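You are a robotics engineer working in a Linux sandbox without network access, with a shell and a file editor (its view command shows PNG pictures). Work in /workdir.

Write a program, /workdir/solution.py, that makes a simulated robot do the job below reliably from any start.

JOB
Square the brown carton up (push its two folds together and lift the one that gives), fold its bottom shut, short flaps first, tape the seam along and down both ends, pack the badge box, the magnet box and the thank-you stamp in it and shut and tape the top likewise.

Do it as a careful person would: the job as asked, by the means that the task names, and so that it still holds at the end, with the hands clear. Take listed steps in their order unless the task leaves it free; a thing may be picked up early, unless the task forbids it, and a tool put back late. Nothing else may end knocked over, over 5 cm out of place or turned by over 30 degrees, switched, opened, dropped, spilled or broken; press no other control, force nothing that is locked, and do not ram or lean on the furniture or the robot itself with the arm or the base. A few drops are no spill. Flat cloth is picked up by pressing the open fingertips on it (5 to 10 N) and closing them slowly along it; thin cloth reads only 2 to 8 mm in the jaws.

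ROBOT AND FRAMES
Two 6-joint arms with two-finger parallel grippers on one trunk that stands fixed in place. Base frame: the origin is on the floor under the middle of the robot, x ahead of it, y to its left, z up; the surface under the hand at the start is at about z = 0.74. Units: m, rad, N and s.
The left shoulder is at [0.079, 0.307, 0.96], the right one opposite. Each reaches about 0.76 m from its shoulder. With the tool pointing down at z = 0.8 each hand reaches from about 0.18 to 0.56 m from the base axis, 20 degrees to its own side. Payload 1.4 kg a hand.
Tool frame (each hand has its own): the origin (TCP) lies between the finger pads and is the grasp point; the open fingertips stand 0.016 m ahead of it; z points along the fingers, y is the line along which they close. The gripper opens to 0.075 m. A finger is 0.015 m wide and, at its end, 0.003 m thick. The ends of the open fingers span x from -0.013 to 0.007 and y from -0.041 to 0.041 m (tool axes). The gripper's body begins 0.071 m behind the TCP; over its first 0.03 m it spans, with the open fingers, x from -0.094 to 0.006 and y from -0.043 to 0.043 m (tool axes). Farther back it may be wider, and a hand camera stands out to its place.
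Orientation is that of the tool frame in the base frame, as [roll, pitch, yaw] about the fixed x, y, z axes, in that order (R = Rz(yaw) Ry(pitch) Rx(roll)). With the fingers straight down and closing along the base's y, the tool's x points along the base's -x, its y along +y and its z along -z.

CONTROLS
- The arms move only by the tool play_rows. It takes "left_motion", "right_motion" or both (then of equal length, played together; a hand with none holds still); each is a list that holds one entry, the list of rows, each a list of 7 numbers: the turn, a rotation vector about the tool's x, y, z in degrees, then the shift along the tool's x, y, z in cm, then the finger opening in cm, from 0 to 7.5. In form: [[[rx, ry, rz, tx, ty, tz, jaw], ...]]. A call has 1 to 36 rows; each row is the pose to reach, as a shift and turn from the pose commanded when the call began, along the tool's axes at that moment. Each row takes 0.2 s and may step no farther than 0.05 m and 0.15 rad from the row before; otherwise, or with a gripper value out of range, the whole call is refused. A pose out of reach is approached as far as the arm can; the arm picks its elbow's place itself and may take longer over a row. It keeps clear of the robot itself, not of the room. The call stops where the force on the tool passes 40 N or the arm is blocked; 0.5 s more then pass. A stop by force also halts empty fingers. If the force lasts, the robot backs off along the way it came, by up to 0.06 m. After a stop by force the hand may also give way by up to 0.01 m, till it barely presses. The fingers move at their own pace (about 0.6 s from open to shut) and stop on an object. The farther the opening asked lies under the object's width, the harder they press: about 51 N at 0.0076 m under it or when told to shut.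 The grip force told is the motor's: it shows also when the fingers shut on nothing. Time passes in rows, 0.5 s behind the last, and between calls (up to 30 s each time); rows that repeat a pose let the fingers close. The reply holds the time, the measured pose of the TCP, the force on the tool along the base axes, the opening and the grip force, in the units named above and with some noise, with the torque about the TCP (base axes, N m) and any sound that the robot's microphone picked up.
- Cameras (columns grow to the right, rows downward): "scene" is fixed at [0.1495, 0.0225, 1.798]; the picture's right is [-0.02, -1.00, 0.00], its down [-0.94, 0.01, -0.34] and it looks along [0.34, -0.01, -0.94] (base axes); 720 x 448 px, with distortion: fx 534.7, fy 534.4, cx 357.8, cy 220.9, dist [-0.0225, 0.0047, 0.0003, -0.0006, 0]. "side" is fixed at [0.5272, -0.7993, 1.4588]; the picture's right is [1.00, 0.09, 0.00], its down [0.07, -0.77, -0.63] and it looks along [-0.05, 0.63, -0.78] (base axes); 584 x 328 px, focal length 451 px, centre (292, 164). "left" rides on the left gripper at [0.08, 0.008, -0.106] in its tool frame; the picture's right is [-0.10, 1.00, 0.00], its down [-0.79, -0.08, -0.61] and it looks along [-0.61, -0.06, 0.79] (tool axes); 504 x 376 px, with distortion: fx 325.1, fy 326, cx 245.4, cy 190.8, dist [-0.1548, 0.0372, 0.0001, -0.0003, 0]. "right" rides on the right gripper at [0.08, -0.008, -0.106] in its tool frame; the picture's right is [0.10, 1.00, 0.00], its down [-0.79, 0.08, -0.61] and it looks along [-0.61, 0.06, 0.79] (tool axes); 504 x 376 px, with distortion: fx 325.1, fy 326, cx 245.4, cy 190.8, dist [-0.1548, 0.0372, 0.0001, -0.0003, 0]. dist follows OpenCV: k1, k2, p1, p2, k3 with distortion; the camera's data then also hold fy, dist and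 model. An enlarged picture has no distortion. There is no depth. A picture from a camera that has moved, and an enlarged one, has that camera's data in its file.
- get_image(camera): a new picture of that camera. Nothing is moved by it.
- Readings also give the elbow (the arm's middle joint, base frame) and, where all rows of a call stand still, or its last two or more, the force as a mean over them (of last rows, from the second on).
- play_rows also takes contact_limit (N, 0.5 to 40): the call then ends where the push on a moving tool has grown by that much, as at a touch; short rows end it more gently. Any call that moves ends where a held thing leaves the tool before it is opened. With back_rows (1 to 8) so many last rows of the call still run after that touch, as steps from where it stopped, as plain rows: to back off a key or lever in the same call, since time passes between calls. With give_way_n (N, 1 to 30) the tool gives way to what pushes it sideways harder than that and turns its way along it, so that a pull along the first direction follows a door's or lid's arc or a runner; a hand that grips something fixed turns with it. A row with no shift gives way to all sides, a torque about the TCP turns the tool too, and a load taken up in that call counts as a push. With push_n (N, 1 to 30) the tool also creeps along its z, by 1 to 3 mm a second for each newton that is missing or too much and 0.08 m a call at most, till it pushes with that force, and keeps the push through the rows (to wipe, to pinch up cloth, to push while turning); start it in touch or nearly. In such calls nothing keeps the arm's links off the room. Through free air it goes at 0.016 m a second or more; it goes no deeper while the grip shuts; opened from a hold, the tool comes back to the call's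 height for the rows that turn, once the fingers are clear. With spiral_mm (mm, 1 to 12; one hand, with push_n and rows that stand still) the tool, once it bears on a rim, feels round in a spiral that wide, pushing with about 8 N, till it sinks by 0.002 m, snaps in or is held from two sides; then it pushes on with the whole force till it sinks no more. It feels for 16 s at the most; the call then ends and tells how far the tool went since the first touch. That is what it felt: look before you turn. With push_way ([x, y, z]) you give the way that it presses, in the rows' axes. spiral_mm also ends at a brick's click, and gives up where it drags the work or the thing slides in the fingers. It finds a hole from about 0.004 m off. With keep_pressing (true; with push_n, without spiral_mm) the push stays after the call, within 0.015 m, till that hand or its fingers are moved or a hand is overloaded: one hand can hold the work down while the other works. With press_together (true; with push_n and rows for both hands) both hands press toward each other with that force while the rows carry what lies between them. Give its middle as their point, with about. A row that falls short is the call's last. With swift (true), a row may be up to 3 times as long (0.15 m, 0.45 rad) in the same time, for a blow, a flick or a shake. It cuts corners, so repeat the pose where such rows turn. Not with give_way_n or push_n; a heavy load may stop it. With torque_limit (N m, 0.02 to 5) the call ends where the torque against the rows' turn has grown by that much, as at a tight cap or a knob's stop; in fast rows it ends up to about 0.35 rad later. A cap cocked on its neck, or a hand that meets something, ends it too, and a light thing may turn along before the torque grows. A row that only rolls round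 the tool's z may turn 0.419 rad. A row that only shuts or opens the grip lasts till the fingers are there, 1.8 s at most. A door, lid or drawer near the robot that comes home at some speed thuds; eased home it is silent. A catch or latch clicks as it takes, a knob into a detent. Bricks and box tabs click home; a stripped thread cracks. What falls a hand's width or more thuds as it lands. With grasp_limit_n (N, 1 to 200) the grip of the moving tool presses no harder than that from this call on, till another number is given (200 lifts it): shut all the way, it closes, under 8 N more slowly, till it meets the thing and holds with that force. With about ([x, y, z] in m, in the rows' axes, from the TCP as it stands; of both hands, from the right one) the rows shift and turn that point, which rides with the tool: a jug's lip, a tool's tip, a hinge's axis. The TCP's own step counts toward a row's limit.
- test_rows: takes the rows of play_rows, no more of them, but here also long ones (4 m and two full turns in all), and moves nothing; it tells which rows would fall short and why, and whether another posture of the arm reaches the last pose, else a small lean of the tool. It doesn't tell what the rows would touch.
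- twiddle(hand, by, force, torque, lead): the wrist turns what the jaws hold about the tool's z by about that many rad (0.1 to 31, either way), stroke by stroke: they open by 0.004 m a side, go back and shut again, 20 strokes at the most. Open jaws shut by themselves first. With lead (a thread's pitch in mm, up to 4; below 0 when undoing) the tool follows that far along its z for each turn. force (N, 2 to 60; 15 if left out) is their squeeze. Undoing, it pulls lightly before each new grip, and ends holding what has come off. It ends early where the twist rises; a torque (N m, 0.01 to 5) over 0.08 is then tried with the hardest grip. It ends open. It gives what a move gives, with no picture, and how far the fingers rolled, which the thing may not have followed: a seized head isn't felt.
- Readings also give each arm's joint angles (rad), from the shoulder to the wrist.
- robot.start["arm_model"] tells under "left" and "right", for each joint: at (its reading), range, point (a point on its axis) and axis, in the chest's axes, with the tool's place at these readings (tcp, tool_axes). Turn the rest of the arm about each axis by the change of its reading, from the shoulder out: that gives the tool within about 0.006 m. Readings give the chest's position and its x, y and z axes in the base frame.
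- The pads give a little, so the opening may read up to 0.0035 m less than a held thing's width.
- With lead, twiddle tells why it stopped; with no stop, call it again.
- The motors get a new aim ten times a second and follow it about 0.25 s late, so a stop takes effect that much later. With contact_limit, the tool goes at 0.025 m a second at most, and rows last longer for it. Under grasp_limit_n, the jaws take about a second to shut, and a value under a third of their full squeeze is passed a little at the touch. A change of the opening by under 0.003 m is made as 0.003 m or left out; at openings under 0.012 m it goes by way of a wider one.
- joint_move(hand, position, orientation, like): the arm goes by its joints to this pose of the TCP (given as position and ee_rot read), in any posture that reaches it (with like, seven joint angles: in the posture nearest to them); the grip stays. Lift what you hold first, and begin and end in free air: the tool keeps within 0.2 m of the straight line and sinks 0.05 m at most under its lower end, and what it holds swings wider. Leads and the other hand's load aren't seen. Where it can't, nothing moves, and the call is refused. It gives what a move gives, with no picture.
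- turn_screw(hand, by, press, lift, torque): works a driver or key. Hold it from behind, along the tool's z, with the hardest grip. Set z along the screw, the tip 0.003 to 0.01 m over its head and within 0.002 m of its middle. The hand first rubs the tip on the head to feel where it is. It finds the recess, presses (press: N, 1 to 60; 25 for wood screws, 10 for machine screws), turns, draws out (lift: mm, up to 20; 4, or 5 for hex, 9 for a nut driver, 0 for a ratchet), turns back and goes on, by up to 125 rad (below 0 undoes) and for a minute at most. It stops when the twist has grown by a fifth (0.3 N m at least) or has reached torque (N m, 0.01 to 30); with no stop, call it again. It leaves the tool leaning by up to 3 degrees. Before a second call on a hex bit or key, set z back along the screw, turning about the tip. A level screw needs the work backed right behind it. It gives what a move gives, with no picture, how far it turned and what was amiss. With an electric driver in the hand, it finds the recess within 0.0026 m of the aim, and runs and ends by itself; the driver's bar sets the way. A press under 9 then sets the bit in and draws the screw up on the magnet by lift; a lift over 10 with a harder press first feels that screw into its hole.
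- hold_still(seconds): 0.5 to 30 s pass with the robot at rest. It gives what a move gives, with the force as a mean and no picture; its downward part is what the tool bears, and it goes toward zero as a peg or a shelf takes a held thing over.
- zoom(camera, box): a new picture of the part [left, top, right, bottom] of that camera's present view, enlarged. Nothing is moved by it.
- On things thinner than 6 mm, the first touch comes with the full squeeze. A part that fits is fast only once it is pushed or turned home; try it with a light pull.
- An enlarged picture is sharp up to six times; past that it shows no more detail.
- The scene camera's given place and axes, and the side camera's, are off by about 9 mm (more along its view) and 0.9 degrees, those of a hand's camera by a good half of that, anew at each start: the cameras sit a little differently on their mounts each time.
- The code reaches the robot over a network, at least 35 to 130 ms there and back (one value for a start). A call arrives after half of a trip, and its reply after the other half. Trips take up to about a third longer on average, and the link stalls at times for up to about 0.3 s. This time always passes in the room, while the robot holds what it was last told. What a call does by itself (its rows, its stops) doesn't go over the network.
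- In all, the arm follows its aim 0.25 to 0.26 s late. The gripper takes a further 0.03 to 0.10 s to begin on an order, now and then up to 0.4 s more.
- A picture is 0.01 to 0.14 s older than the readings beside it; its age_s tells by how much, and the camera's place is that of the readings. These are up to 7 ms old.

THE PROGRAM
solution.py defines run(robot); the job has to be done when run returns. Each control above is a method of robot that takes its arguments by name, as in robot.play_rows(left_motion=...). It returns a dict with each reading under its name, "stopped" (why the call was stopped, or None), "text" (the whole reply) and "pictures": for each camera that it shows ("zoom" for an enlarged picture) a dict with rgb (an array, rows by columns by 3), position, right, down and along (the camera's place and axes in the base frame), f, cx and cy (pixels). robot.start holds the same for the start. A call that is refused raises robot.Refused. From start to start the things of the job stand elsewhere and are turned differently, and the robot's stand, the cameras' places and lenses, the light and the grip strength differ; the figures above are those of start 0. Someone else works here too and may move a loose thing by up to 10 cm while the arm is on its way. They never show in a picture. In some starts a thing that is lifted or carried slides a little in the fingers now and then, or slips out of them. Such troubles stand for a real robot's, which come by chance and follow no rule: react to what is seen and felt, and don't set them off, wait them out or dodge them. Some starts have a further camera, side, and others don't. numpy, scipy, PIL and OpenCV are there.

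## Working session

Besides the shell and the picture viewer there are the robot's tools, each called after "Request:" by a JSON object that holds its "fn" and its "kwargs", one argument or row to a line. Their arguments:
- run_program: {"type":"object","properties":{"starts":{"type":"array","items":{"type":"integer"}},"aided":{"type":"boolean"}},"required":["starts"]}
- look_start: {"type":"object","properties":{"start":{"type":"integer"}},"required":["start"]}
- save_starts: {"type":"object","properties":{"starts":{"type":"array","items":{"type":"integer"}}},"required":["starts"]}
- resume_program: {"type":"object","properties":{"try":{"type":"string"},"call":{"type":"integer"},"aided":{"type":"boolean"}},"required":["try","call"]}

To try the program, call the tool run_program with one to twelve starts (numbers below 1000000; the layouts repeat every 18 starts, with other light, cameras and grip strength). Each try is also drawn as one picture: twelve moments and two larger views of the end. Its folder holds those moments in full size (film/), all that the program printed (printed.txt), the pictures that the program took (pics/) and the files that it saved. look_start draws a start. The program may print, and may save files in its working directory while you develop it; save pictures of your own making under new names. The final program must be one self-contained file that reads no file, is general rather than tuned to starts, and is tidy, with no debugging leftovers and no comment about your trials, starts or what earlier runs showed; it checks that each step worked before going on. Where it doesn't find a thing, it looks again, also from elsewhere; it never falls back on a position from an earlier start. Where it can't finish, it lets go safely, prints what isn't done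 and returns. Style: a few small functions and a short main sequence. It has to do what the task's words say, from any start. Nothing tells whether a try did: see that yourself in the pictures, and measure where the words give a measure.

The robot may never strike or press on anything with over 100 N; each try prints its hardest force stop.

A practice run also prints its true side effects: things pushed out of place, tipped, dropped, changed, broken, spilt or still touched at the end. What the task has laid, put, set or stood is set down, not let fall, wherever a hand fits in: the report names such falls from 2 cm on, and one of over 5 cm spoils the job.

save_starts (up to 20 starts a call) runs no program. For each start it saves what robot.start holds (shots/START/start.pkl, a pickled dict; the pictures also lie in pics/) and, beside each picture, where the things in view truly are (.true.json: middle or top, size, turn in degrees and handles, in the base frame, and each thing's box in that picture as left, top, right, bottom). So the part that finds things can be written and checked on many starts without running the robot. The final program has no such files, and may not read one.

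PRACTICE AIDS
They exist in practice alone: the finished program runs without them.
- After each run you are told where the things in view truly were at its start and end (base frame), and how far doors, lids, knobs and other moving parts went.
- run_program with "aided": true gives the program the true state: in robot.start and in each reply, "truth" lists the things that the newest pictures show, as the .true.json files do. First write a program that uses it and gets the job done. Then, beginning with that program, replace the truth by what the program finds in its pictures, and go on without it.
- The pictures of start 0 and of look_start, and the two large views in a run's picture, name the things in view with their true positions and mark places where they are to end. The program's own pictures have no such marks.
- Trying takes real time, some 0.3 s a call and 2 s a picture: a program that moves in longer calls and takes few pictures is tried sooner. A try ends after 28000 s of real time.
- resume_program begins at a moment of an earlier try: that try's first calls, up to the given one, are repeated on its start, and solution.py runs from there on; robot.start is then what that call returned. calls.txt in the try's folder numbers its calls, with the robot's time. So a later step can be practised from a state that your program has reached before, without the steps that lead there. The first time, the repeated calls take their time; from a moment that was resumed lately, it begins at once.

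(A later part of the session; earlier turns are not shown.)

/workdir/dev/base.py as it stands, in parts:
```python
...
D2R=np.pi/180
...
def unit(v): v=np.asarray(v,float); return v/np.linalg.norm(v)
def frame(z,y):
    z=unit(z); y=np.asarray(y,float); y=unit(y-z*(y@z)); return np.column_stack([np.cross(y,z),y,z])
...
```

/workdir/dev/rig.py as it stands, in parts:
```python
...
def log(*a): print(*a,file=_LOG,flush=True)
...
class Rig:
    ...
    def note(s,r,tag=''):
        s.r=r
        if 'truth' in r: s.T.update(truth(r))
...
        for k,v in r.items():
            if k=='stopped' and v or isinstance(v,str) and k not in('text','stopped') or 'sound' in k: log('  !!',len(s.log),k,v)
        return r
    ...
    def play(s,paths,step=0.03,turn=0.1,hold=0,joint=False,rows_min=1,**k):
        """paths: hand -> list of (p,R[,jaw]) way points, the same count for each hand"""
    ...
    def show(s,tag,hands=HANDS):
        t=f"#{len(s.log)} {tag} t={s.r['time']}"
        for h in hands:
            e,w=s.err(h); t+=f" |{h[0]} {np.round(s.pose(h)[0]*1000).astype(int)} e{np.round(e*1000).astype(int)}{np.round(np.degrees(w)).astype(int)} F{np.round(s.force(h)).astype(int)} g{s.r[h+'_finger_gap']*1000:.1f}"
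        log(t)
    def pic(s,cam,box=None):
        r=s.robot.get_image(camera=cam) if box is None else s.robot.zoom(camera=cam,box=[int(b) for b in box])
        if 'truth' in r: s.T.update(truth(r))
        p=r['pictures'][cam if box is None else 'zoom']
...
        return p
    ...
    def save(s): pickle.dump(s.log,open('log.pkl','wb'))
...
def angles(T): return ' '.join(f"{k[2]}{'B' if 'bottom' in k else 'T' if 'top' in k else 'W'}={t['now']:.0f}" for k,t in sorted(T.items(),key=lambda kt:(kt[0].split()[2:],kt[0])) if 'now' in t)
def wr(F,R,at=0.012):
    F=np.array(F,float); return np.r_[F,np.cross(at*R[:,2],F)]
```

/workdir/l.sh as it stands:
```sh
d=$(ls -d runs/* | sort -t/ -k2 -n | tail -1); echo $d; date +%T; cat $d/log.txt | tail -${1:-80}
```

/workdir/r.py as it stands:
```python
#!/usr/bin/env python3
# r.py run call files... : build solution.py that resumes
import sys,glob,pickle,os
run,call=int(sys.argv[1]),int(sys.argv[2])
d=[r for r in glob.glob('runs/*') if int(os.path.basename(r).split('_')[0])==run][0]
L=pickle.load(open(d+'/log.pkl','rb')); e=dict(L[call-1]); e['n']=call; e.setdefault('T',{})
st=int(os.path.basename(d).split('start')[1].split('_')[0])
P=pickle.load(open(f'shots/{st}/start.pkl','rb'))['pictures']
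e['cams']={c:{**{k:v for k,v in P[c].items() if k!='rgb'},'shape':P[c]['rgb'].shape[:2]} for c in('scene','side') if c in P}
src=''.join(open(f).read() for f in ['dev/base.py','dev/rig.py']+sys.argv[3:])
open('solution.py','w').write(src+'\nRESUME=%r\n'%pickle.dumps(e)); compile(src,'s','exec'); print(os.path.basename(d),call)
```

Request:
{"fn": "resume_program", "kwargs": {
  "try": "009_start1",
  "call": 10,
  "aided": true
}}

```text
start 1: the program ran to its end; ended at 66 s after 19 calls; force stops 0; side effects: none; picture: runs/011_start1/film.png
truly, at the start (base frame, m): brown carton middle [0.357, -0.127, 0.742], turned -89.0 degrees; badge box middle [0.262, 0.081, 0.755], turned 151.0 degrees; brown carton inside top [0.312, -0.127, 0.818], turned -89.0 degrees; magnet box middle [0.373, 0.115, 0.757], turned -135.0 degrees; thank-you stamp middle [0.578, -0.041, 0.752], turned -154.0 degrees; brown carton back wall middle [0.358, -0.277, 0.751], turned to 178.0 degrees (shut 90.0, open 0.0); brown carton back bottom flap middle [0.269, -0.277, 0.751], turned to 0.0 degrees (shut 90.0, open 0.0); brown carton front bottom flap middle [0.268, -0.128, 0.742], turned to 0.0 degrees (shut 90.0, open 0.0); brown carton left wall middle [0.356, -0.092, 0.748], turned to 2.0 degrees (shut 90.0, open 0.0); brown carton back top flap middle [0.447, -0.276, 0.751], turned to 0.0 degrees (shut 90.0, open 0.0); brown carton left bottom flap middle [0.271, -0.092, 0.748], turned to 0.0 degrees (shut 90.0, open 0.0); brown carton front top flap middle [0.445, -0.126, 0.742], turned to 0.0 degrees (shut 90.0, open 0.0); brown carton left top flap middle [0.441, -0.091, 0.748], turned to 0.0 degrees (shut 90.0, open 0.0); teal tape gun middle [0.479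, -0.595, 0.769], turned 20.0 degrees
truly, at the end (base frame, m): brown carton middle [0.355, -0.192, 0.742], turned -91.0 degrees; badge box middle [0.262, 0.081, 0.755], turned 151.0 degrees; magnet box middle [0.373, 0.115, 0.757], turned -135.0 degrees; thank-you stamp middle [0.578, -0.041, 0.752], turned -154.0 degrees; brown carton back wall middle [0.354, -0.272, 0.872], turned to 122.6 degrees (shut 90.0, open 0.0); brown carton right wall middle [0.352, -0.344, 0.806], turned to 57.4 degrees (shut 90.0, open 0.0); brown carton left wall middle [0.356, -0.121, 0.808], turned to 57.4 degrees (shut 90.0, open 0.0); brown carton back top flap middle [0.442, -0.274, 0.872], turned to -0.0 degrees (shut 90.0, open 0.0); brown carton right top flap middle [0.437, -0.345, 0.806], turned to -0.0 degrees (shut 90.0, open 0.0); brown carton left bottom flap middle [0.271, -0.119, 0.808], turned to 0.0 degrees (shut 90.0, open 0.0); brown carton back bottom flap middle [0.265, -0.271, 0.872], turned to 0.0 degrees (shut 90.0, open 0.0); brown carton left top flap middle [0.441, -0.122, 0.808], turned to 0.7 degrees (shut 90.0, open 0.0); brown carton right bottom flap middle [0.268, -0.342, 0.806], turned to -0.0 degrees (shut 90.0, open 0.0); brown carton front bottom flap middle [0.266, -0.19, 0.742], turned to 0.1 degrees (shut 90.0, open 0.0); brown carton front top flap middle [0.444, -0.193, 0.742], turned to 0.1 degrees (shut 90.0, open 0.0); teal tape gun middle [0.479, -0.595, 0.769], turned 20.0 degrees
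truly, parts that move: brown carton back wall turns from 90 (shut) to 0 (open) degrees: 178 at the start, 62.7 to 178 on the way, 122.6 at the end; brown carton back bottom flap turns from 90 (shut) to 0 (open) degrees: 0 at the start, 0 to 0 on the way, 0 at the end; brown carton front bottom flap turns from 90 (shut) to 0 (open) degrees: 0 at the start, 0 to 0.1 on the way, 0.1 at the end; brown carton left wall turns from 90 (shut) to 0 (open) degrees: 2 at the start, 2 to 117.3 on the way, 57.4 at the end; brown carton back top flap turns from 90 (shut) to 0 (open) degrees: 0 at the start, 0 to 0 on the way, -0 at the end; brown carton left bottom flap turns from 90 (shut) to 0 (open) degrees: 0 at the start, 0 to 0 on the way, 0 at the end; brown carton front top flap turns from 90 (shut) to 0 (open) degrees: 0 at the start, 0 to 0.1 on the way, 0.1 at the end; brown carton left top flap turns from 90 (shut) to 0 (open) degrees: 0 at the start, 0 to 0.7 on the way, 0.7 at the end
```

```bash
cd /workdir; ./l.sh; ./m.py -c 3 -w 500 -s 1
```

```text
runs/011_start1
23:21:47
#12 15 t=29.5 |l [359 -21 762] e[ 3 -5  5][-1 -1  0] F[ 2 14  1] g0.0 |r [ 356 -373  797] e[-3  7 -1][2 0 0] F[  0 -15   0] g0.0
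     bB=0 fB=0 lB=0 rB=-0 bT=-0 fT=0 lT=-0 bW=162 lW=18 rW=18 [0.357, -0.375, 0.789] [0.357, -0.155, 0.789] [0.357, -0.232, 0.743]
#13 25 t=31.3 |l [361 -25 762] e[ 6 -4  4][-1 -1  0] F[ 3 10 -1] g0.0 |r [ 358 -370  823] e[-1  6 -1][2 1 0] F[  0 -10   1] g0.0
     bB=0 fB=0 lB=0 rB=-0 bT=-0 fT=0 lT=-0 bW=152 lW=28 rW=28 [0.359, -0.37, 0.815] [0.359, -0.15, 0.815] [0.359, -0.238, 0.743]
#14 35 t=33.0 |l [363 -36 766] e[ 8 -6  5][-2 -1  0] F[ 3  7 -2] g0.0 |r [ 355 -367  848] e[-4  6 -1][2 1 0] F[ 0 -7  1] g0.0
     bB=0 fB=0 lB=0 rB=-0 bT=-0 fT=0 lT=-0 bW=139 lW=41 rW=41 [0.357, -0.366, 0.84] [0.361, -0.146, 0.845] [0.359, -0.251, 0.743]
#15 50 t=34.8 |l [360 -55 772] e[  5 -11   7][-3 -1  0] F[ 3  2 -3] g0.0 |r [ 356 -356  880] e[-3  6 -4][1 1 0] F[ 0 -4  0] g0.0
     bB=0 fB=0 lB=0 rB=-0 bT=-0 fT=0 lT=-0 bW=119 lW=61 rW=61 [0.358, -0.353, 0.87] [0.36, -0.133, 0.882] [0.358, -0.272, 0.743]
#16 70 t=36.6 |l [361 -76 779] e[  6 -13  14][-3 -2  0] F[1 2 0] g0.0 |r [ 357 -330  904] e[-3  7 -6][1 1 0] F[ 0 -2 -1] g0.0
     bB=0 fB=0 lB=0 rB=-0 bT=-0 fT=0 lT=-0 bW=97 lW=83 rW=83 [0.358, -0.326, 0.893] [0.363, -0.106, 0.912] [0.358, -0.294, 0.746]
#17 90 t=38.4 |l [360 -90 775] e[ 5 -8 11][-3 -2 -1] F[0 1 0] g0.0 |r [ 357 -300  912] e[-2  5 -7][1 1 0] F[ 0 -2 -1] g0.0
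     bB=0 fB=0 lB=0 rB=-0 bT=-0 fT=0 lT=-0 bW=81 lW=99 rW=99 [0.359, -0.294, 0.9] [0.365, -0.075, 0.912] [0.355, -0.31, 0.75]
#18 100 t=40.1 |l [358 -92 776] e[  4 -10  12][-2 -2  0] F[0 1 0] g0.0 |r [ 360 -273  911] e[ 0  6 -6][1 1 0] F[ 0 -1  1] g0.0
     bB=0 fB=0 lB=0 rB=-0 bT=-0 fT=0 lT=-0 bW=69 lW=111 rW=111 [0.36, -0.267, 0.898] [0.364, -0.047, 0.907] [0.355, -0.314, 0.756]
#19 110 t=41.9 |l [360 -88 777] e[ 6 -7 14][-3 -1  0] F[1 3 0] g0.0 |r [ 357 -254  905] e[-3  0 -5][0 1 0] F[-1 -3  1] g0.0
     bB=0 fB=0 lB=0 rB=-0 bT=-0 fT=0 lT=1 bW=63 lW=117 rW=117 [0.357, -0.247, 0.892] [0.369, -0.028, 0.903] [0.351, -0.309, 0.755]
#22 100 t=43.9 |l [357 -84 770] e[ 2 -3  7][-1 -1  0] F[-1  2 -1] g0.0 |r [ 358 -277  913] e[-2  2 -4][0 1 0] F[ 0  0 -2] g0.0
     bB=0 fB=0 lB=0 rB=-0 bT=-0 fT=0 lT=1 rT=-0 bW=75 lW=105 rW=105 [0.359, -0.269, 0.899] [0.367, -0.049, 0.904] [0.351, -0.305, 0.754]
#23 90 t=45.6 |l [356 -80 765] e[1 2 1][0 0 0] F[-1  1 -1] g0.0 |r [ 358 -305  917] e[-2  0 -2][0 1 0] F[ 0  1 -1] g0.0
     bB=0 fB=0 lB=0 rB=-0 bT=-0 fT=0 lT=1 rT=-0 bW=122 lW=58 rW=58 [0.352, -0.383, 0.869] [0.356, -0.163, 0.873] [0.353, -0.301, 0.743]
#24 80 t=47.4 |l [354 -70 760] e[-1  2 -4][0 1 0] F[-1  0 -1] g0.0 |r [ 361 -321  915] e[ 1  0 -2][0 0 0] F[2 0 0] g0.0
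     bB=0 fB=0 lB=0 rB=-0 bT=-0 fT=0 lT=1 rT=-0 bW=123 lW=57 rW=57 [0.352, -0.382, 0.87] [0.355, -0.162, 0.87] [0.353, -0.302, 0.743]
#25 60 t=49.2 |l [351 -53 760] e[-4  1 -5][0 1 0] F[-1  0 -1] g0.0 |r [ 360 -350  897] e[ 0  1 -1][0 0 0] F[0 1 1] g0.0
     bB=0 fB=0 lB=0 rB=-0 bT=-0 fT=0 lT=1 rT=-0 bW=123 lW=57 rW=57 [0.352, -0.382, 0.87] [0.355, -0.162, 0.87] [0.353, -0.302, 0.743]
bB=0 fB=0 lB=0 rB=-0 bT=-0 fT=0 lT=1 rT=-0 bW=123 lW=57 rW=57
bB=0 fB=0 lB=0 rB=-0 bT=-0 fT=0 lT=1 rT=-0 bW=123 lW=57 rW=57
bB=0 fB=0 lB=0 rB=-0 bT=-0 fT=0 lT=1 rT=-0 bW=123 lW=57 rW=57
runs/011_start1 3 (1500, 330)
```

View /workdir/v/m.png

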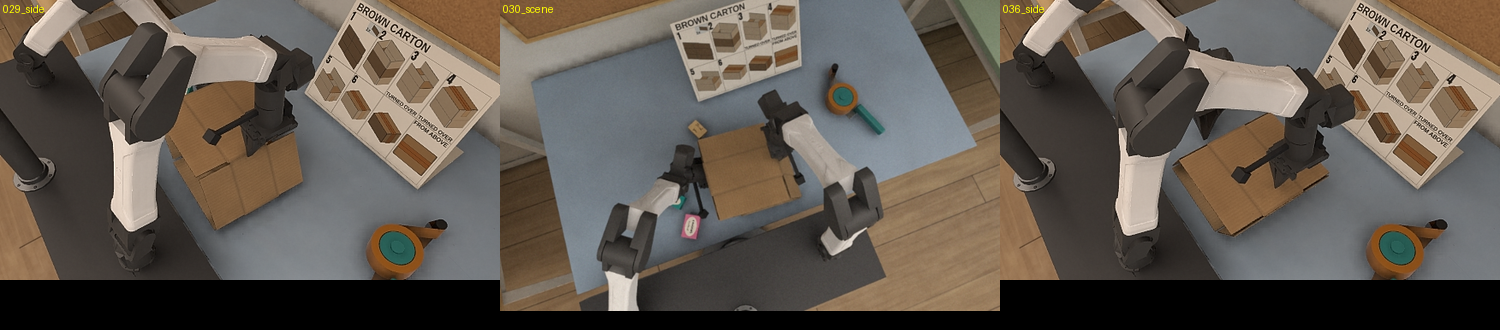

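```bash
cd /workdir; cat > dev/e7.py <<'EOF'
def run(robot):
    g=Rig(robot); T=g.T; g.pic('side')
    N=np.zeros(3)
    def tip(p,R): return p-0.012*R[:,2]
    def geo():
        a=-unit(T['c back wall']['axis']); a[2]=0; u=np.cross(Z,a); H2=np.array(T['c right wall']['pivot']); return u,H2,T['c left wall']['now']
    def Rs(u,tl,tr): return frame(-Z*np.cos(tl*D2R)-u*np.sin(tl*D2R),u),frame(-Z*np.cos(tr*D2R)+u*np.sin(tr*D2R),u)
    def release():
        u,H2,th=geo()
        g.play({'right':[(g.aim['right'][0]-0.03*u+0.01*Z,g.aim['right'][1],0,N),(g.aim['right'][0]-0.12*u+0.04*Z,g.aim['right'][1])],'left':[(g.aim['left'][0],g.aim['left'][1],0,N),(g.aim['left'][0]+0.01*u,g.aim['left'][1])]},step=0.01,hold=3); log('released',angles(T))
    g.note(robot.hold_still(seconds=25)); log('held',angles(T))
    release()
    for target in (135,160):
        u,H2,th0=geo(); H2[2]=0.743
        l=H2+0.226*u+0.004*Z; RL,RR=Rs(u,45,0)
        def rf(th): return H2+0.15*(-u*np.cos(th*D2R)+Z*np.sin(th*D2R))
        g.play({'left':[(tip(l+0.02*u+0.01*Z,RL),RL),(tip(l,RL),RL)],'right':[(tip(rf(th0)-0.03*u+0.04*Z,RR),RR),(tip(rf(th0)-0.025*u-0.008*Z,RR),RR)]},step=0.01)
        for th in np.arange(th0,106,6):
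            r=rf(th)-0.008*Z-0.004*u
            g.play({'left':[(tip(l,RL),RL,0,wr(-2*u-Z,RL))],'right':[(tip(r,RR),RR,0,wr(1.5*u-2*Z,RR))]},step=0.01)
        g.show('105'); log(angles(T))
        g.play({'left':[(g.aim['left'][0]+0.12*u+0.09*Z,RL,0,N)]}); log('left away',angles(T)); g.pic('side')
        break
    g.save()
EOF
./r.py 11 19 dev/e7.py
```

```text
011_start1 19
```

Request:
{"fn": "resume_program", "kwargs": {
  "try": "011_start1",
  "call": 19,
  "aided": true
}}

```text
start 1: the program ran to its end; ended at 83 s after 13 calls; force stops 0; side effects: order carton right is still touched; picture: runs/012_start1/film.png
truly, at the start (base frame, m): brown carton middle [0.357, -0.127, 0.742], turned -89.0 degrees; badge box middle [0.262, 0.081, 0.755], turned 151.0 degrees; brown carton inside top [0.312, -0.127, 0.818], turned -89.0 degrees; magnet box middle [0.373, 0.115, 0.757], turned -135.0 degrees; thank-you stamp middle [0.578, -0.041, 0.752], turned -154.0 degrees; brown carton back wall middle [0.358, -0.277, 0.751], turned to 178.0 degrees (shut 90.0, open 0.0); brown carton back bottom flap middle [0.269, -0.277, 0.751], turned to 0.0 degrees (shut 90.0, open 0.0); brown carton front bottom flap middle [0.268, -0.128, 0.742], turned to 0.0 degrees (shut 90.0, open 0.0); brown carton left wall middle [0.356, -0.092, 0.748], turned to 2.0 degrees (shut 90.0, open 0.0); brown carton back top flap middle [0.447, -0.276, 0.751], turned to 0.0 degrees (shut 90.0, open 0.0); brown carton left bottom flap middle [0.271, -0.092, 0.748], turned to 0.0 degrees (shut 90.0, open 0.0); brown carton front top flap middle [0.445, -0.126, 0.742], turned to 0.0 degrees (shut 90.0, open 0.0); brown carton left top flap middle [0.441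, -0.091, 0.748], turned to 0.0 degrees (shut 90.0, open 0.0); teal tape gun middle [0.479, -0.595, 0.769], turned 20.0 degrees
truly, at the end (base frame, m): brown carton middle [0.35, -0.177, 0.742], turned -91.0 degrees; badge box middle [0.262, 0.081, 0.755], turned 151.0 degrees; magnet box middle [0.373, 0.115, 0.757], turned -135.0 degrees; thank-you stamp middle [0.578, -0.041, 0.752], turned -154.0 degrees; brown carton right wall middle [0.349, -0.278, 0.818], turned to 98.3 degrees (shut 90.0, open 0.0); brown carton left wall middle [0.351, -0.054, 0.818], turned to 98.3 degrees (shut 90.0, open 0.0); brown carton right bottom flap middle [0.264, -0.277, 0.818], turned to -0.0 degrees (shut 90.0, open 0.0); brown carton right top flap middle [0.433, -0.279, 0.818], turned to -0.0 degrees (shut 90.0, open 0.0); brown carton back wall middle [0.35, -0.155, 0.894], turned to 81.7 degrees (shut 90.0, open 0.0); brown carton left top flap middle [0.436, -0.056, 0.818], turned to 0.7 degrees (shut 90.0, open 0.0); brown carton left bottom flap middle [0.266, -0.053, 0.818], turned to 0.0 degrees (shut 90.0, open 0.0); brown carton back bottom flap middle [0.261, -0.154, 0.894], turned to 0.0 degrees (shut 90.0, open 0.0); brown carton back top flap middle [0.439, -0.156, 0.894], turned to 0.0 degrees (shut 90.0, open 0.0); brown carton front bottom flap middle [0.261, -0.176, 0.742], turned to 0.2 degrees (shut 90.0, open 0.0); brown carton front top flap middle [0.439, -0.178, 0.742], turned to 0.3 degrees (shut 90.0, open 0.0); teal tape gun middle [0.479, -0.595, 0.769], turned 20.0 degrees
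truly, parts that move: brown carton back wall turns from 90 (shut) to 0 (open) degrees: 178 at the start, 62.2 to 178 on the way, 81.7 at the end; brown carton back bottom flap turns from 90 (shut) to 0 (open) degrees: 0 at the start, 0 to 0 on the way, 0 at the end; brown carton front bottom flap turns from 90 (shut) to 0 (open) degrees: 0 at the start, 0 to 0.2 on the way, 0.2 at the end; brown carton left wall turns from 90 (shut) to 0 (open) degrees: 2 at the start, 2 to 117.8 on the way, 98.3 at the end; brown carton back top flap turns from 90 (shut) to 0 (open) degrees: 0 at the start, 0 to 0 on the way, 0 at the end; brown carton left bottom flap turns from 90 (shut) to 0 (open) degrees: 0 at the start, 0 to 0 on the way, 0 at the end; brown carton front top flap turns from 90 (shut) to 0 (open) degrees: 0 at the start, 0 to 0.3 on the way, 0.3 at the end; brown carton left top flap turns from 90 (shut) to 0 (open) degrees: 0 at the start, 0 to 0.7 on the way, 0.7 at the end
```

```bash
cd /workdir; ./l.sh
```

```text
runs/012_start1
23:24:11
held bB=0 fB=0 lB=0 rB=-0 bT=-0 fT=0 lT=1 rT=-0 bW=62 lW=118 rW=118
released bB=0 fB=0 lB=0 rB=-0 bT=0 fT=0 lT=1 rT=-0 bW=111 lW=69 rW=69
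#30 105 t=80.8 |l [356 -76 758] e[ 2 -2  3][-1 -1  0] F[-2  4  3] g0.0 |r [ 346 -275  888] e[ 1 -2 -4][0 0 0] F[-1 -1  1] g0.0
bB=0 fB=0 lB=0 rB=-0 bT=0 fT=0 lT=1 rT=-0 bW=77 lW=103 rW=103
left away bB=0 fB=0 lB=0 rB=-0 bT=0 fT=0 lT=1 rT=-0 bW=82 lW=98 rW=98
```

```bash
cd /workdir && ls && ls dev runs && cat dev/base.py && cat dev/rig.py && cat b.sh r.py l.sh m.py
```

```text
b.sh
dev
l.sh
m.py
pics
r.py
runs
shots
solution.py
start0
v
dev:
base.py
e1.py
e2.py
e3.py
e4.py
e5.py
e6.py
e7.py
rig.py
t_kin.py
t_stiff.py

runs:
002_start12
003_start0
004_start13
005_start1
006_start1
007_start1
008_start1
009_start1
010_start1
011_start1
012_start1
import numpy as np, json, pickle, time
from scipy.spatial.transform import Rotation as Rot
np.set_printoptions(precision=4,suppress=True,linewidth=200)
X,Y,Z=np.eye(3)
D2R=np.pi/180
def rv(v): return Rot.from_rotvec(v).as_matrix()
def logr(R): return Rot.from_matrix(R).as_rotvec()
def rpy(a): return Rot.from_euler('xyz',a).as_matrix()
def unit(v): v=np.asarray(v,float); return v/np.linalg.norm(v)
def frame(z,y):
    z=unit(z); y=np.asarray(y,float); y=unit(y-z*(y@z)); return np.column_stack([np.cross(y,z),y,z])
def Rx(a): c,s=np.cos(a),np.sin(a); return np.array([[1,0,0],[0,c,-s],[0,s,c]])
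def Ry(a): c,s=np.cos(a),np.sin(a); return np.array([[c,0,s],[0,1,0],[-s,0,c]])
def Rz(a): c,s=np.cos(a),np.sin(a); return np.array([[c,-s,0],[s,c,0],[0,0,1]])
QLO=np.array([-2.583,-1.536,0.035,-1.536,0.035,-2.059]); QHI=np.array([3.019,2.059,3.054,1.536,3.107,2.059])
MIR=np.diag([1.,-1,1]); T0=np.array([[1.,0,0],[0,0,1],[0,-1,0]])
def fk(h,q,links=False):
    R=Rz(q[0]); p0=np.array([0.06,-0.3,0.96]); p1=p0+R@[0.02,0,0]; ax=[Z,R[:,1],R[:,1],R[:,1]]
    R=R@Ry(q[1]); p2=p1+R@[0,0,0.264]
    R=R@Ry(q[2]); p3=p2+R@[-0.06,0,0.245]
    R=R@Ry(q[3]); w=p3+R@[0,0,0.074]; ax.append(R[:,0])
    R=R@Rx(q[4]); ax.append(R[:,1]); R=R@Ry(q[5])@T0
    p=w+R@[0.044,0,0.1663]
    P=np.array([p0,p1,p2,p3,w,w]); ax=np.array(ax)
    if h=='left': p=MIR@p; R=MIR@R@MIR; P=P@MIR; ax=-ax@MIR
    return (p,R,P,ax) if links else (p,R)
def ik(h,p,R):
    p=np.asarray(p,float)
    if h=='left': p=MIR@p; R=MIR@R@MIR
    w=p-R@[0.044,0,0.1663]-[0.06,-0.3,0.96]
    q1=np.arctan2(w[1],w[0]); M=Rz(-q1)@R; z=M[:,2]
    q5=np.arccos(np.clip(z[1],-1,1)); s=np.arctan2(z[0],z[2])
    if s<-1.0: s+=2*np.pi
    N=(Ry(s)@Rx(q5)).T@M@T0.T; q6=np.arctan2(N[0,2],N[0,0])
    a=np.hypot(w[0],w[1])-0.02-0.074*np.sin(s); b=w[2]-0.074*np.cos(s)
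    l1=0.264; l2=np.hypot(0.06,0.245); d=np.hypot(a,b)
    c=(d*d-l1*l1-l2*l2)/(2*l1*l2); e=np.arccos(np.clip(c,-1,1))
    q2=np.arctan2(a,b)-np.arctan2(l2*np.sin(e),l1+l2*np.cos(e)); q3=e+np.arctan2(0.06,0.245)
    q=np.array([q1,q2,q3,s-q2-q3,q5,q6])
    m=min((q-QLO).min(),(QHI-q).min(),(l1+l2-d)*20)
    return q,m
def jq(r,h): return np.array(r[h+'_joint angles'])[[0,1,3,4,5,6]]
def jac(h,q,at=None):
    p,R,P,ax=fk(h,q,True)
    return np.vstack([np.cross(ax,(p if at is None else at)-P).T,ax.T])
HANDS=('left','right')
_LOG=open('log.txt','w')
def log(*a): print(*a,file=_LOG,flush=True)
def lerp(a,b,t):
    return (a[0]+(b[0]-a[0])*t, a[1]@rv(logr(a[1].T@b[1])*t))
KP=np.array([80,80,80,10,10,10.])
BAND=np.radians([0.3,1.3,1.0,1.2,0.95,0.85])
class Rig:
    def __init__(s,robot):
        s.robot=robot; s.r=robot.start; s.log=[]; s.T=truth(s.r)
        s.cmd={}; s.aim={}; s.lead={}; s.jaw={}; s.push={}
        if 'left_position' not in s.r: s.r=pickle.loads(RESUME)['r']
        for h in HANDS: s.resync(h); s.jaw[h]=s.r[h+'_finger_gap']*100
        if 'RESUME' in globals():
            e=pickle.loads(RESUME); s.log=[None]*e['n']; s.cams=e['cams']; s.T={**e['T'],**s.T}
            s.cmd,s.aim,s.lead,s.jaw,s.push=[e[k] for k in('cmd','aim','lead','jaw','push')]
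    def state(s): return pickle.dumps((s.cmd,s.aim,s.lead,s.jaw))
    def resync(s,h): s.cmd[h]=s.aim[h]=s.pose(h); s.lead[h]=np.zeros(6); s.push[h]=np.zeros(6)
    def command(s,h,q,w): return fk(h,np.clip(q+s.lead[h]+jac(h,q).T@w/KP,QLO+0.005,QHI-0.005))
    def pose(s,h): return np.array(s.r[h+'_position']),rpy(s.r[h+'_ee_rot'])
    def force(s,h): return np.array(s.r.get(h+'_mean force',s.r[h+'_ft_force']))
    def note(s,r,tag=''):
        s.r=r
        if 'truth' in r: s.T.update(truth(r))
        s.log.append(dict(r={k:v for k,v in r.items() if k!='pictures'},cmd=dict(s.cmd),aim=dict(s.aim),lead=dict(s.lead),push=dict(s.push),T=dict(s.T),jaw=dict(s.jaw),tag=tag))
        for k,v in r.items():
            if k=='stopped' and v or isinstance(v,str) and k not in('text','stopped') or 'sound' in k: log('  !!',len(s.log),k,v)
        return r
    def send(s,rows,**k):
        out={h:[] for h in rows}; last=dict(s.cmd)
        for i in range(len(next(iter(rows.values())))):
            m=max(int(max(np.linalg.norm(rows[h][i][0]-last[h][0])/0.048,np.linalg.norm(logr(last[h][1].T@rows[h][i][1]))/0.145))+1 for h in rows)
            for h in rows:
                out[h]+=[lerp(last[h],rows[h][i],j/m)+(rows[h][i][2],) for j in range(1,m+1)]; last[h]=rows[h][i]
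        N=len(out[h]); size=int(np.ceil(N/np.ceil(N/36)))
        for a in range(0,N,size):
            kw={}
            for h in out:
                p0,R0=s.cmd[h]
                kw[h+'_motion']=[[[float(x) for x in (*np.degrees(logr(R0.T@R)),*(100*R0.T@(p-p0)),np.clip(j,0,7.5))] for p,R,j in out[h][a:a+size]]]
            r=s.robot.play_rows(**kw,**k)
            for h in out:
                p,R,j=out[h][a:a+size][-1]; s.cmd[h]=(p,R); s.jaw[h]=j
            if r['stopped']:
                s.r=r
                for h in out: s.resync(h)
            s.note(r)
            if r['stopped']: break
        return r
    def play(s,paths,step=0.03,turn=0.1,hold=0,joint=False,rows_min=1,**k):
        """paths: hand -> list of (p,R[,jaw]) way points, the same count for each hand"""
        n=len(next(iter(paths.values()))); rows={h:[] for h in paths}; jaw=dict(s.jaw)
        for i in range(n):
            m=rows_min
            for h,P in paths.items():
                m=max(m,int(np.ceil(max(np.linalg.norm(np.array(P[i][0])-s.aim[h][0])/step,np.linalg.norm(logr(s.aim[h][1].T@P[i][1]))/turn))))
                if joint: m=max(m,int(np.abs(ik(h,*P[i][:2])[0]-ik(h,*s.aim[h])[0]).max()/turn))
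            for h,P in paths.items():
                g=(np.array(P[i][0],float),P[i][1])
                if len(P[i])>2 and P[i][2] is not None: jaw[h]=P[i][2]
                q0=qa=ik(h,*s.aim[h])[0]; qb=ik(h,*g)[0]; bad=None
                wa=s.push[h]; wb=np.r_[P[i][3],np.zeros(3)][:6] if len(P[i])>3 else wa
                for j in range(1,m+1):
                    q,mm=(qa+(qb-qa)*j/m,1) if joint else ik(h,*lerp(s.aim[h],g,j/m))
                    if mm<0 or np.abs(q-q0).max()>0.5: bad=q
                    s.lead[h]=np.clip(s.lead[h]+6*(q-q0),np.minimum(-BAND,s.lead[h]),np.maximum(BAND,s.lead[h])); q0=q
                    rows[h].append(s.command(h,q,wa+(wb-wa)*j/m)+(jaw[h],))
                if bad is not None: log('  ?? unreachable',h,g[0],bad)
                s.aim[h]=g; s.push[h]=wb
        for h in rows: rows[h]+=[rows[h][-1]]*hold
        return s.send(rows,**k)
    def go(s,h,p,R=None,jaw=None,**k):
        return s.play({h:[(p,s.aim[h][1] if R is None else R,jaw)]},**k)
    def by(s,h,d,**k): return s.go(h,s.aim[h][0]+d,**k)
    def grip(s,h,jaw,hold=3,**k): return s.send({h:[s.cmd[h]+(jaw,)]*hold},**k)
    def jump(s,h,p,R):
        r=s.robot.joint_move(hand=h,position=[float(x) for x in p],orientation=[float(x) for x in Rot.from_matrix(R).as_euler('xyz')])
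        s.cmd[h]=s.aim[h]=(np.array(p,float),R); s.lead[h]=np.zeros(6); return s.note(r)
    def err(s,h):
        a=s.pose(h); return a[0]-s.aim[h][0], logr(a[1]@s.aim[h][1].T)
    def settle(s,hands=HANDS,n=2,tol=0.0015):
        for i in range(n):
            rows={}
            for h in hands:
                e,w=s.err(h)
                if np.linalg.norm(e)<tol and np.linalg.norm(w)<tol*10: continue
                qa=ik(h,*s.aim[h])[0]; e=qa-ik(h,*s.pose(h))[0]; pull=s.lead[h]+e
                new=np.where((pull*e>0)&(np.abs(pull)>0.7*BAND),pull,0.9*BAND*np.sign(e))
                s.lead[h]=np.where(np.abs(e)>0.12*BAND,new,s.lead[h])
                rows[h]=[s.command(h,qa,s.push[h])+(s.jaw[h],)]*2
            if not rows: break
            s.send(rows)
    def show(s,tag,hands=HANDS):
        t=f"#{len(s.log)} {tag} t={s.r['time']}"
        for h in hands:
            e,w=s.err(h); t+=f" |{h[0]} {np.round(s.pose(h)[0]*1000).astype(int)} e{np.round(e*1000).astype(int)}{np.round(np.degrees(w)).astype(int)} F{np.round(s.force(h)).astype(int)} g{s.r[h+'_finger_gap']*1000:.1f}"
        log(t)
    def pic(s,cam,box=None):
        r=s.robot.get_image(camera=cam) if box is None else s.robot.zoom(camera=cam,box=[int(b) for b in box])
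        if 'truth' in r: s.T.update(truth(r))
        p=r['pictures'][cam if box is None else 'zoom']
        s.log.append(dict(truth=r.get('truth'),tag='pic',cam=cam,box=box,cmd=dict(s.cmd),aim=dict(s.aim),lead=dict(s.lead),push=dict(s.push),T=dict(s.T),jaw=dict(s.jaw),r={k:v for k,v in s.r.items() if k!='pictures'}))
        return p
    def zoom_at(s,cam,p,size):
        c=s.cams[cam] if hasattr(s,'cams') and cam in s.cams else None
        if c is None:
            c=s.robot.start['pictures'].get(cam) if cam in('scene','side') else None
            if c is None: c=s.pic(cam)
            s.cams={**getattr(s,'cams',{}),cam:c}
        d=np.array(p)-c['position']; z=d@c['along']; u=c['cx']+c['f']*(d@c['right'])/z; v=c['cy']+c['f']*(d@c['down'])/z; w=c['f']*size/z/2
        H,W=c['rgb'].shape[:2] if 'rgb' in c else c['shape']
        return s.pic(cam,[max(0,u-w*1.4),max(0,v-w*.9),min(W,u+w*1.4),min(H,v+w*.9)])
    def save(s): pickle.dump(s.log,open('log.pkl','wb'))
def truth(r): return {t['name'].replace('brown carton','c').strip():t for t in r.get('truth',[])}
def angles(T): return ' '.join(f"{k[2]}{'B' if 'bottom' in k else 'T' if 'top' in k else 'W'}={t['now']:.0f}" for k,t in sorted(T.items(),key=lambda kt:(kt[0].split()[2:],kt[0])) if 'now' in t)
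def wr(F,R,at=0.012):
    F=np.array(F,float); return np.r_[F,np.cross(at*R[:,2],F)]
cat dev/base.py dev/rig.py "$@" > solution.py; python3 -c "import ast;ast.parse(open('solution.py').read())"
#!/usr/bin/env python3
# r.py run call files... : build solution.py that resumes
import sys,glob,pickle,os
run,call=int(sys.argv[1]),int(sys.argv[2])
d=[r for r in glob.glob('runs/*') if int(os.path.basename(r).split('_')[0])==run][0]
L=pickle.load(open(d+'/log.pkl','rb')); e=dict(L[call-1]); e['n']=call; e.setdefault('T',{})
st=int(os.path.basename(d).split('start')[1].split('_')[0])
P=pickle.load(open(f'shots/{st}/start.pkl','rb'))['pictures']
e['cams']={c:{**{k:v for k,v in P[c].items() if k!='rgb'},'shape':P[c]['rgb'].shape[:2]} for c in('scene','side') if c in P}
src=''.join(open(f).read() for f in ['dev/base.py','dev/rig.py']+sys.argv[3:])
open('solution.py','w').write(src+'\nRESUME=%r\n'%pickle.dumps(e)); compile(src,'s','exec'); print(os.path.basename(d),call)
d=$(ls -d runs/* | sort -t/ -k2 -n | tail -1); echo $d; date +%T; cat $d/log.txt | tail -${1:-80}
#!/usr/bin/env python3
# montage: m.py [-r run] [-c cols] [-w width] [-s start] [-e end] [-k pattern]
import sys,glob,os,argparse
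from PIL import Image,ImageDraw
a=argparse.ArgumentParser(); a.add_argument('-r',default=None); a.add_argument('-c',type=int,default=3); a.add_argument('-w',type=int,default=500)
a.add_argument('-s',type=int,default=0); a.add_argument('-e',type=int,default=None); a.add_argument('-k',default=''); a.add_argument('-o',default='v/m.png'); a.add_argument('-d',default='pics'); a.add_argument('-i',default=None); a.add_argument('-t',type=int,default=1)
a=a.parse_args()
runs=sorted(glob.glob('runs/*'),key=lambda s:int(os.path.basename(s).split('_')[0]))
d=runs[-1] if a.r is None else [r for r in runs if int(os.path.basename(r).split('_')[0])==int(a.r)][0]
fs=[f for f in glob.glob(f'{d}/{a.d}/*.png') if not os.path.basename(f).startswith('000_') and any(k in os.path.basename(f) for k in a.k.split(','))]
def key(f):
    b=os.path.basename(f).split('_')[0]
    return (int(b) if b.isdigit() else 0,f)
fs.sort(key=key)
fs=fs[a.s:a.e:a.t] if a.i is None else [fs[int(i)] for i in a.i.split(',')]
h=int(a.w*0.66); n=len(fs); rows=(n+a.c-1)//a.c
W=Image.new('RGB',(a.w*min(a.c,n),h*rows))
for i,f in enumerate(fs):
    im=Image.open(f).convert('RGB'); k=min(a.w/im.width,h/im.height); im=im.resize((int(im.width*k),int(im.height*k)),Image.LANCZOS)
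    ImageDraw.Draw(im).text((3,3),os.path.basename(f)[:-4],fill=(255,255,0))
    W.paste(im,((i%a.c)*a.w,(i//a.c)*h))
W.save(a.o); print(d,n,W.size)
```

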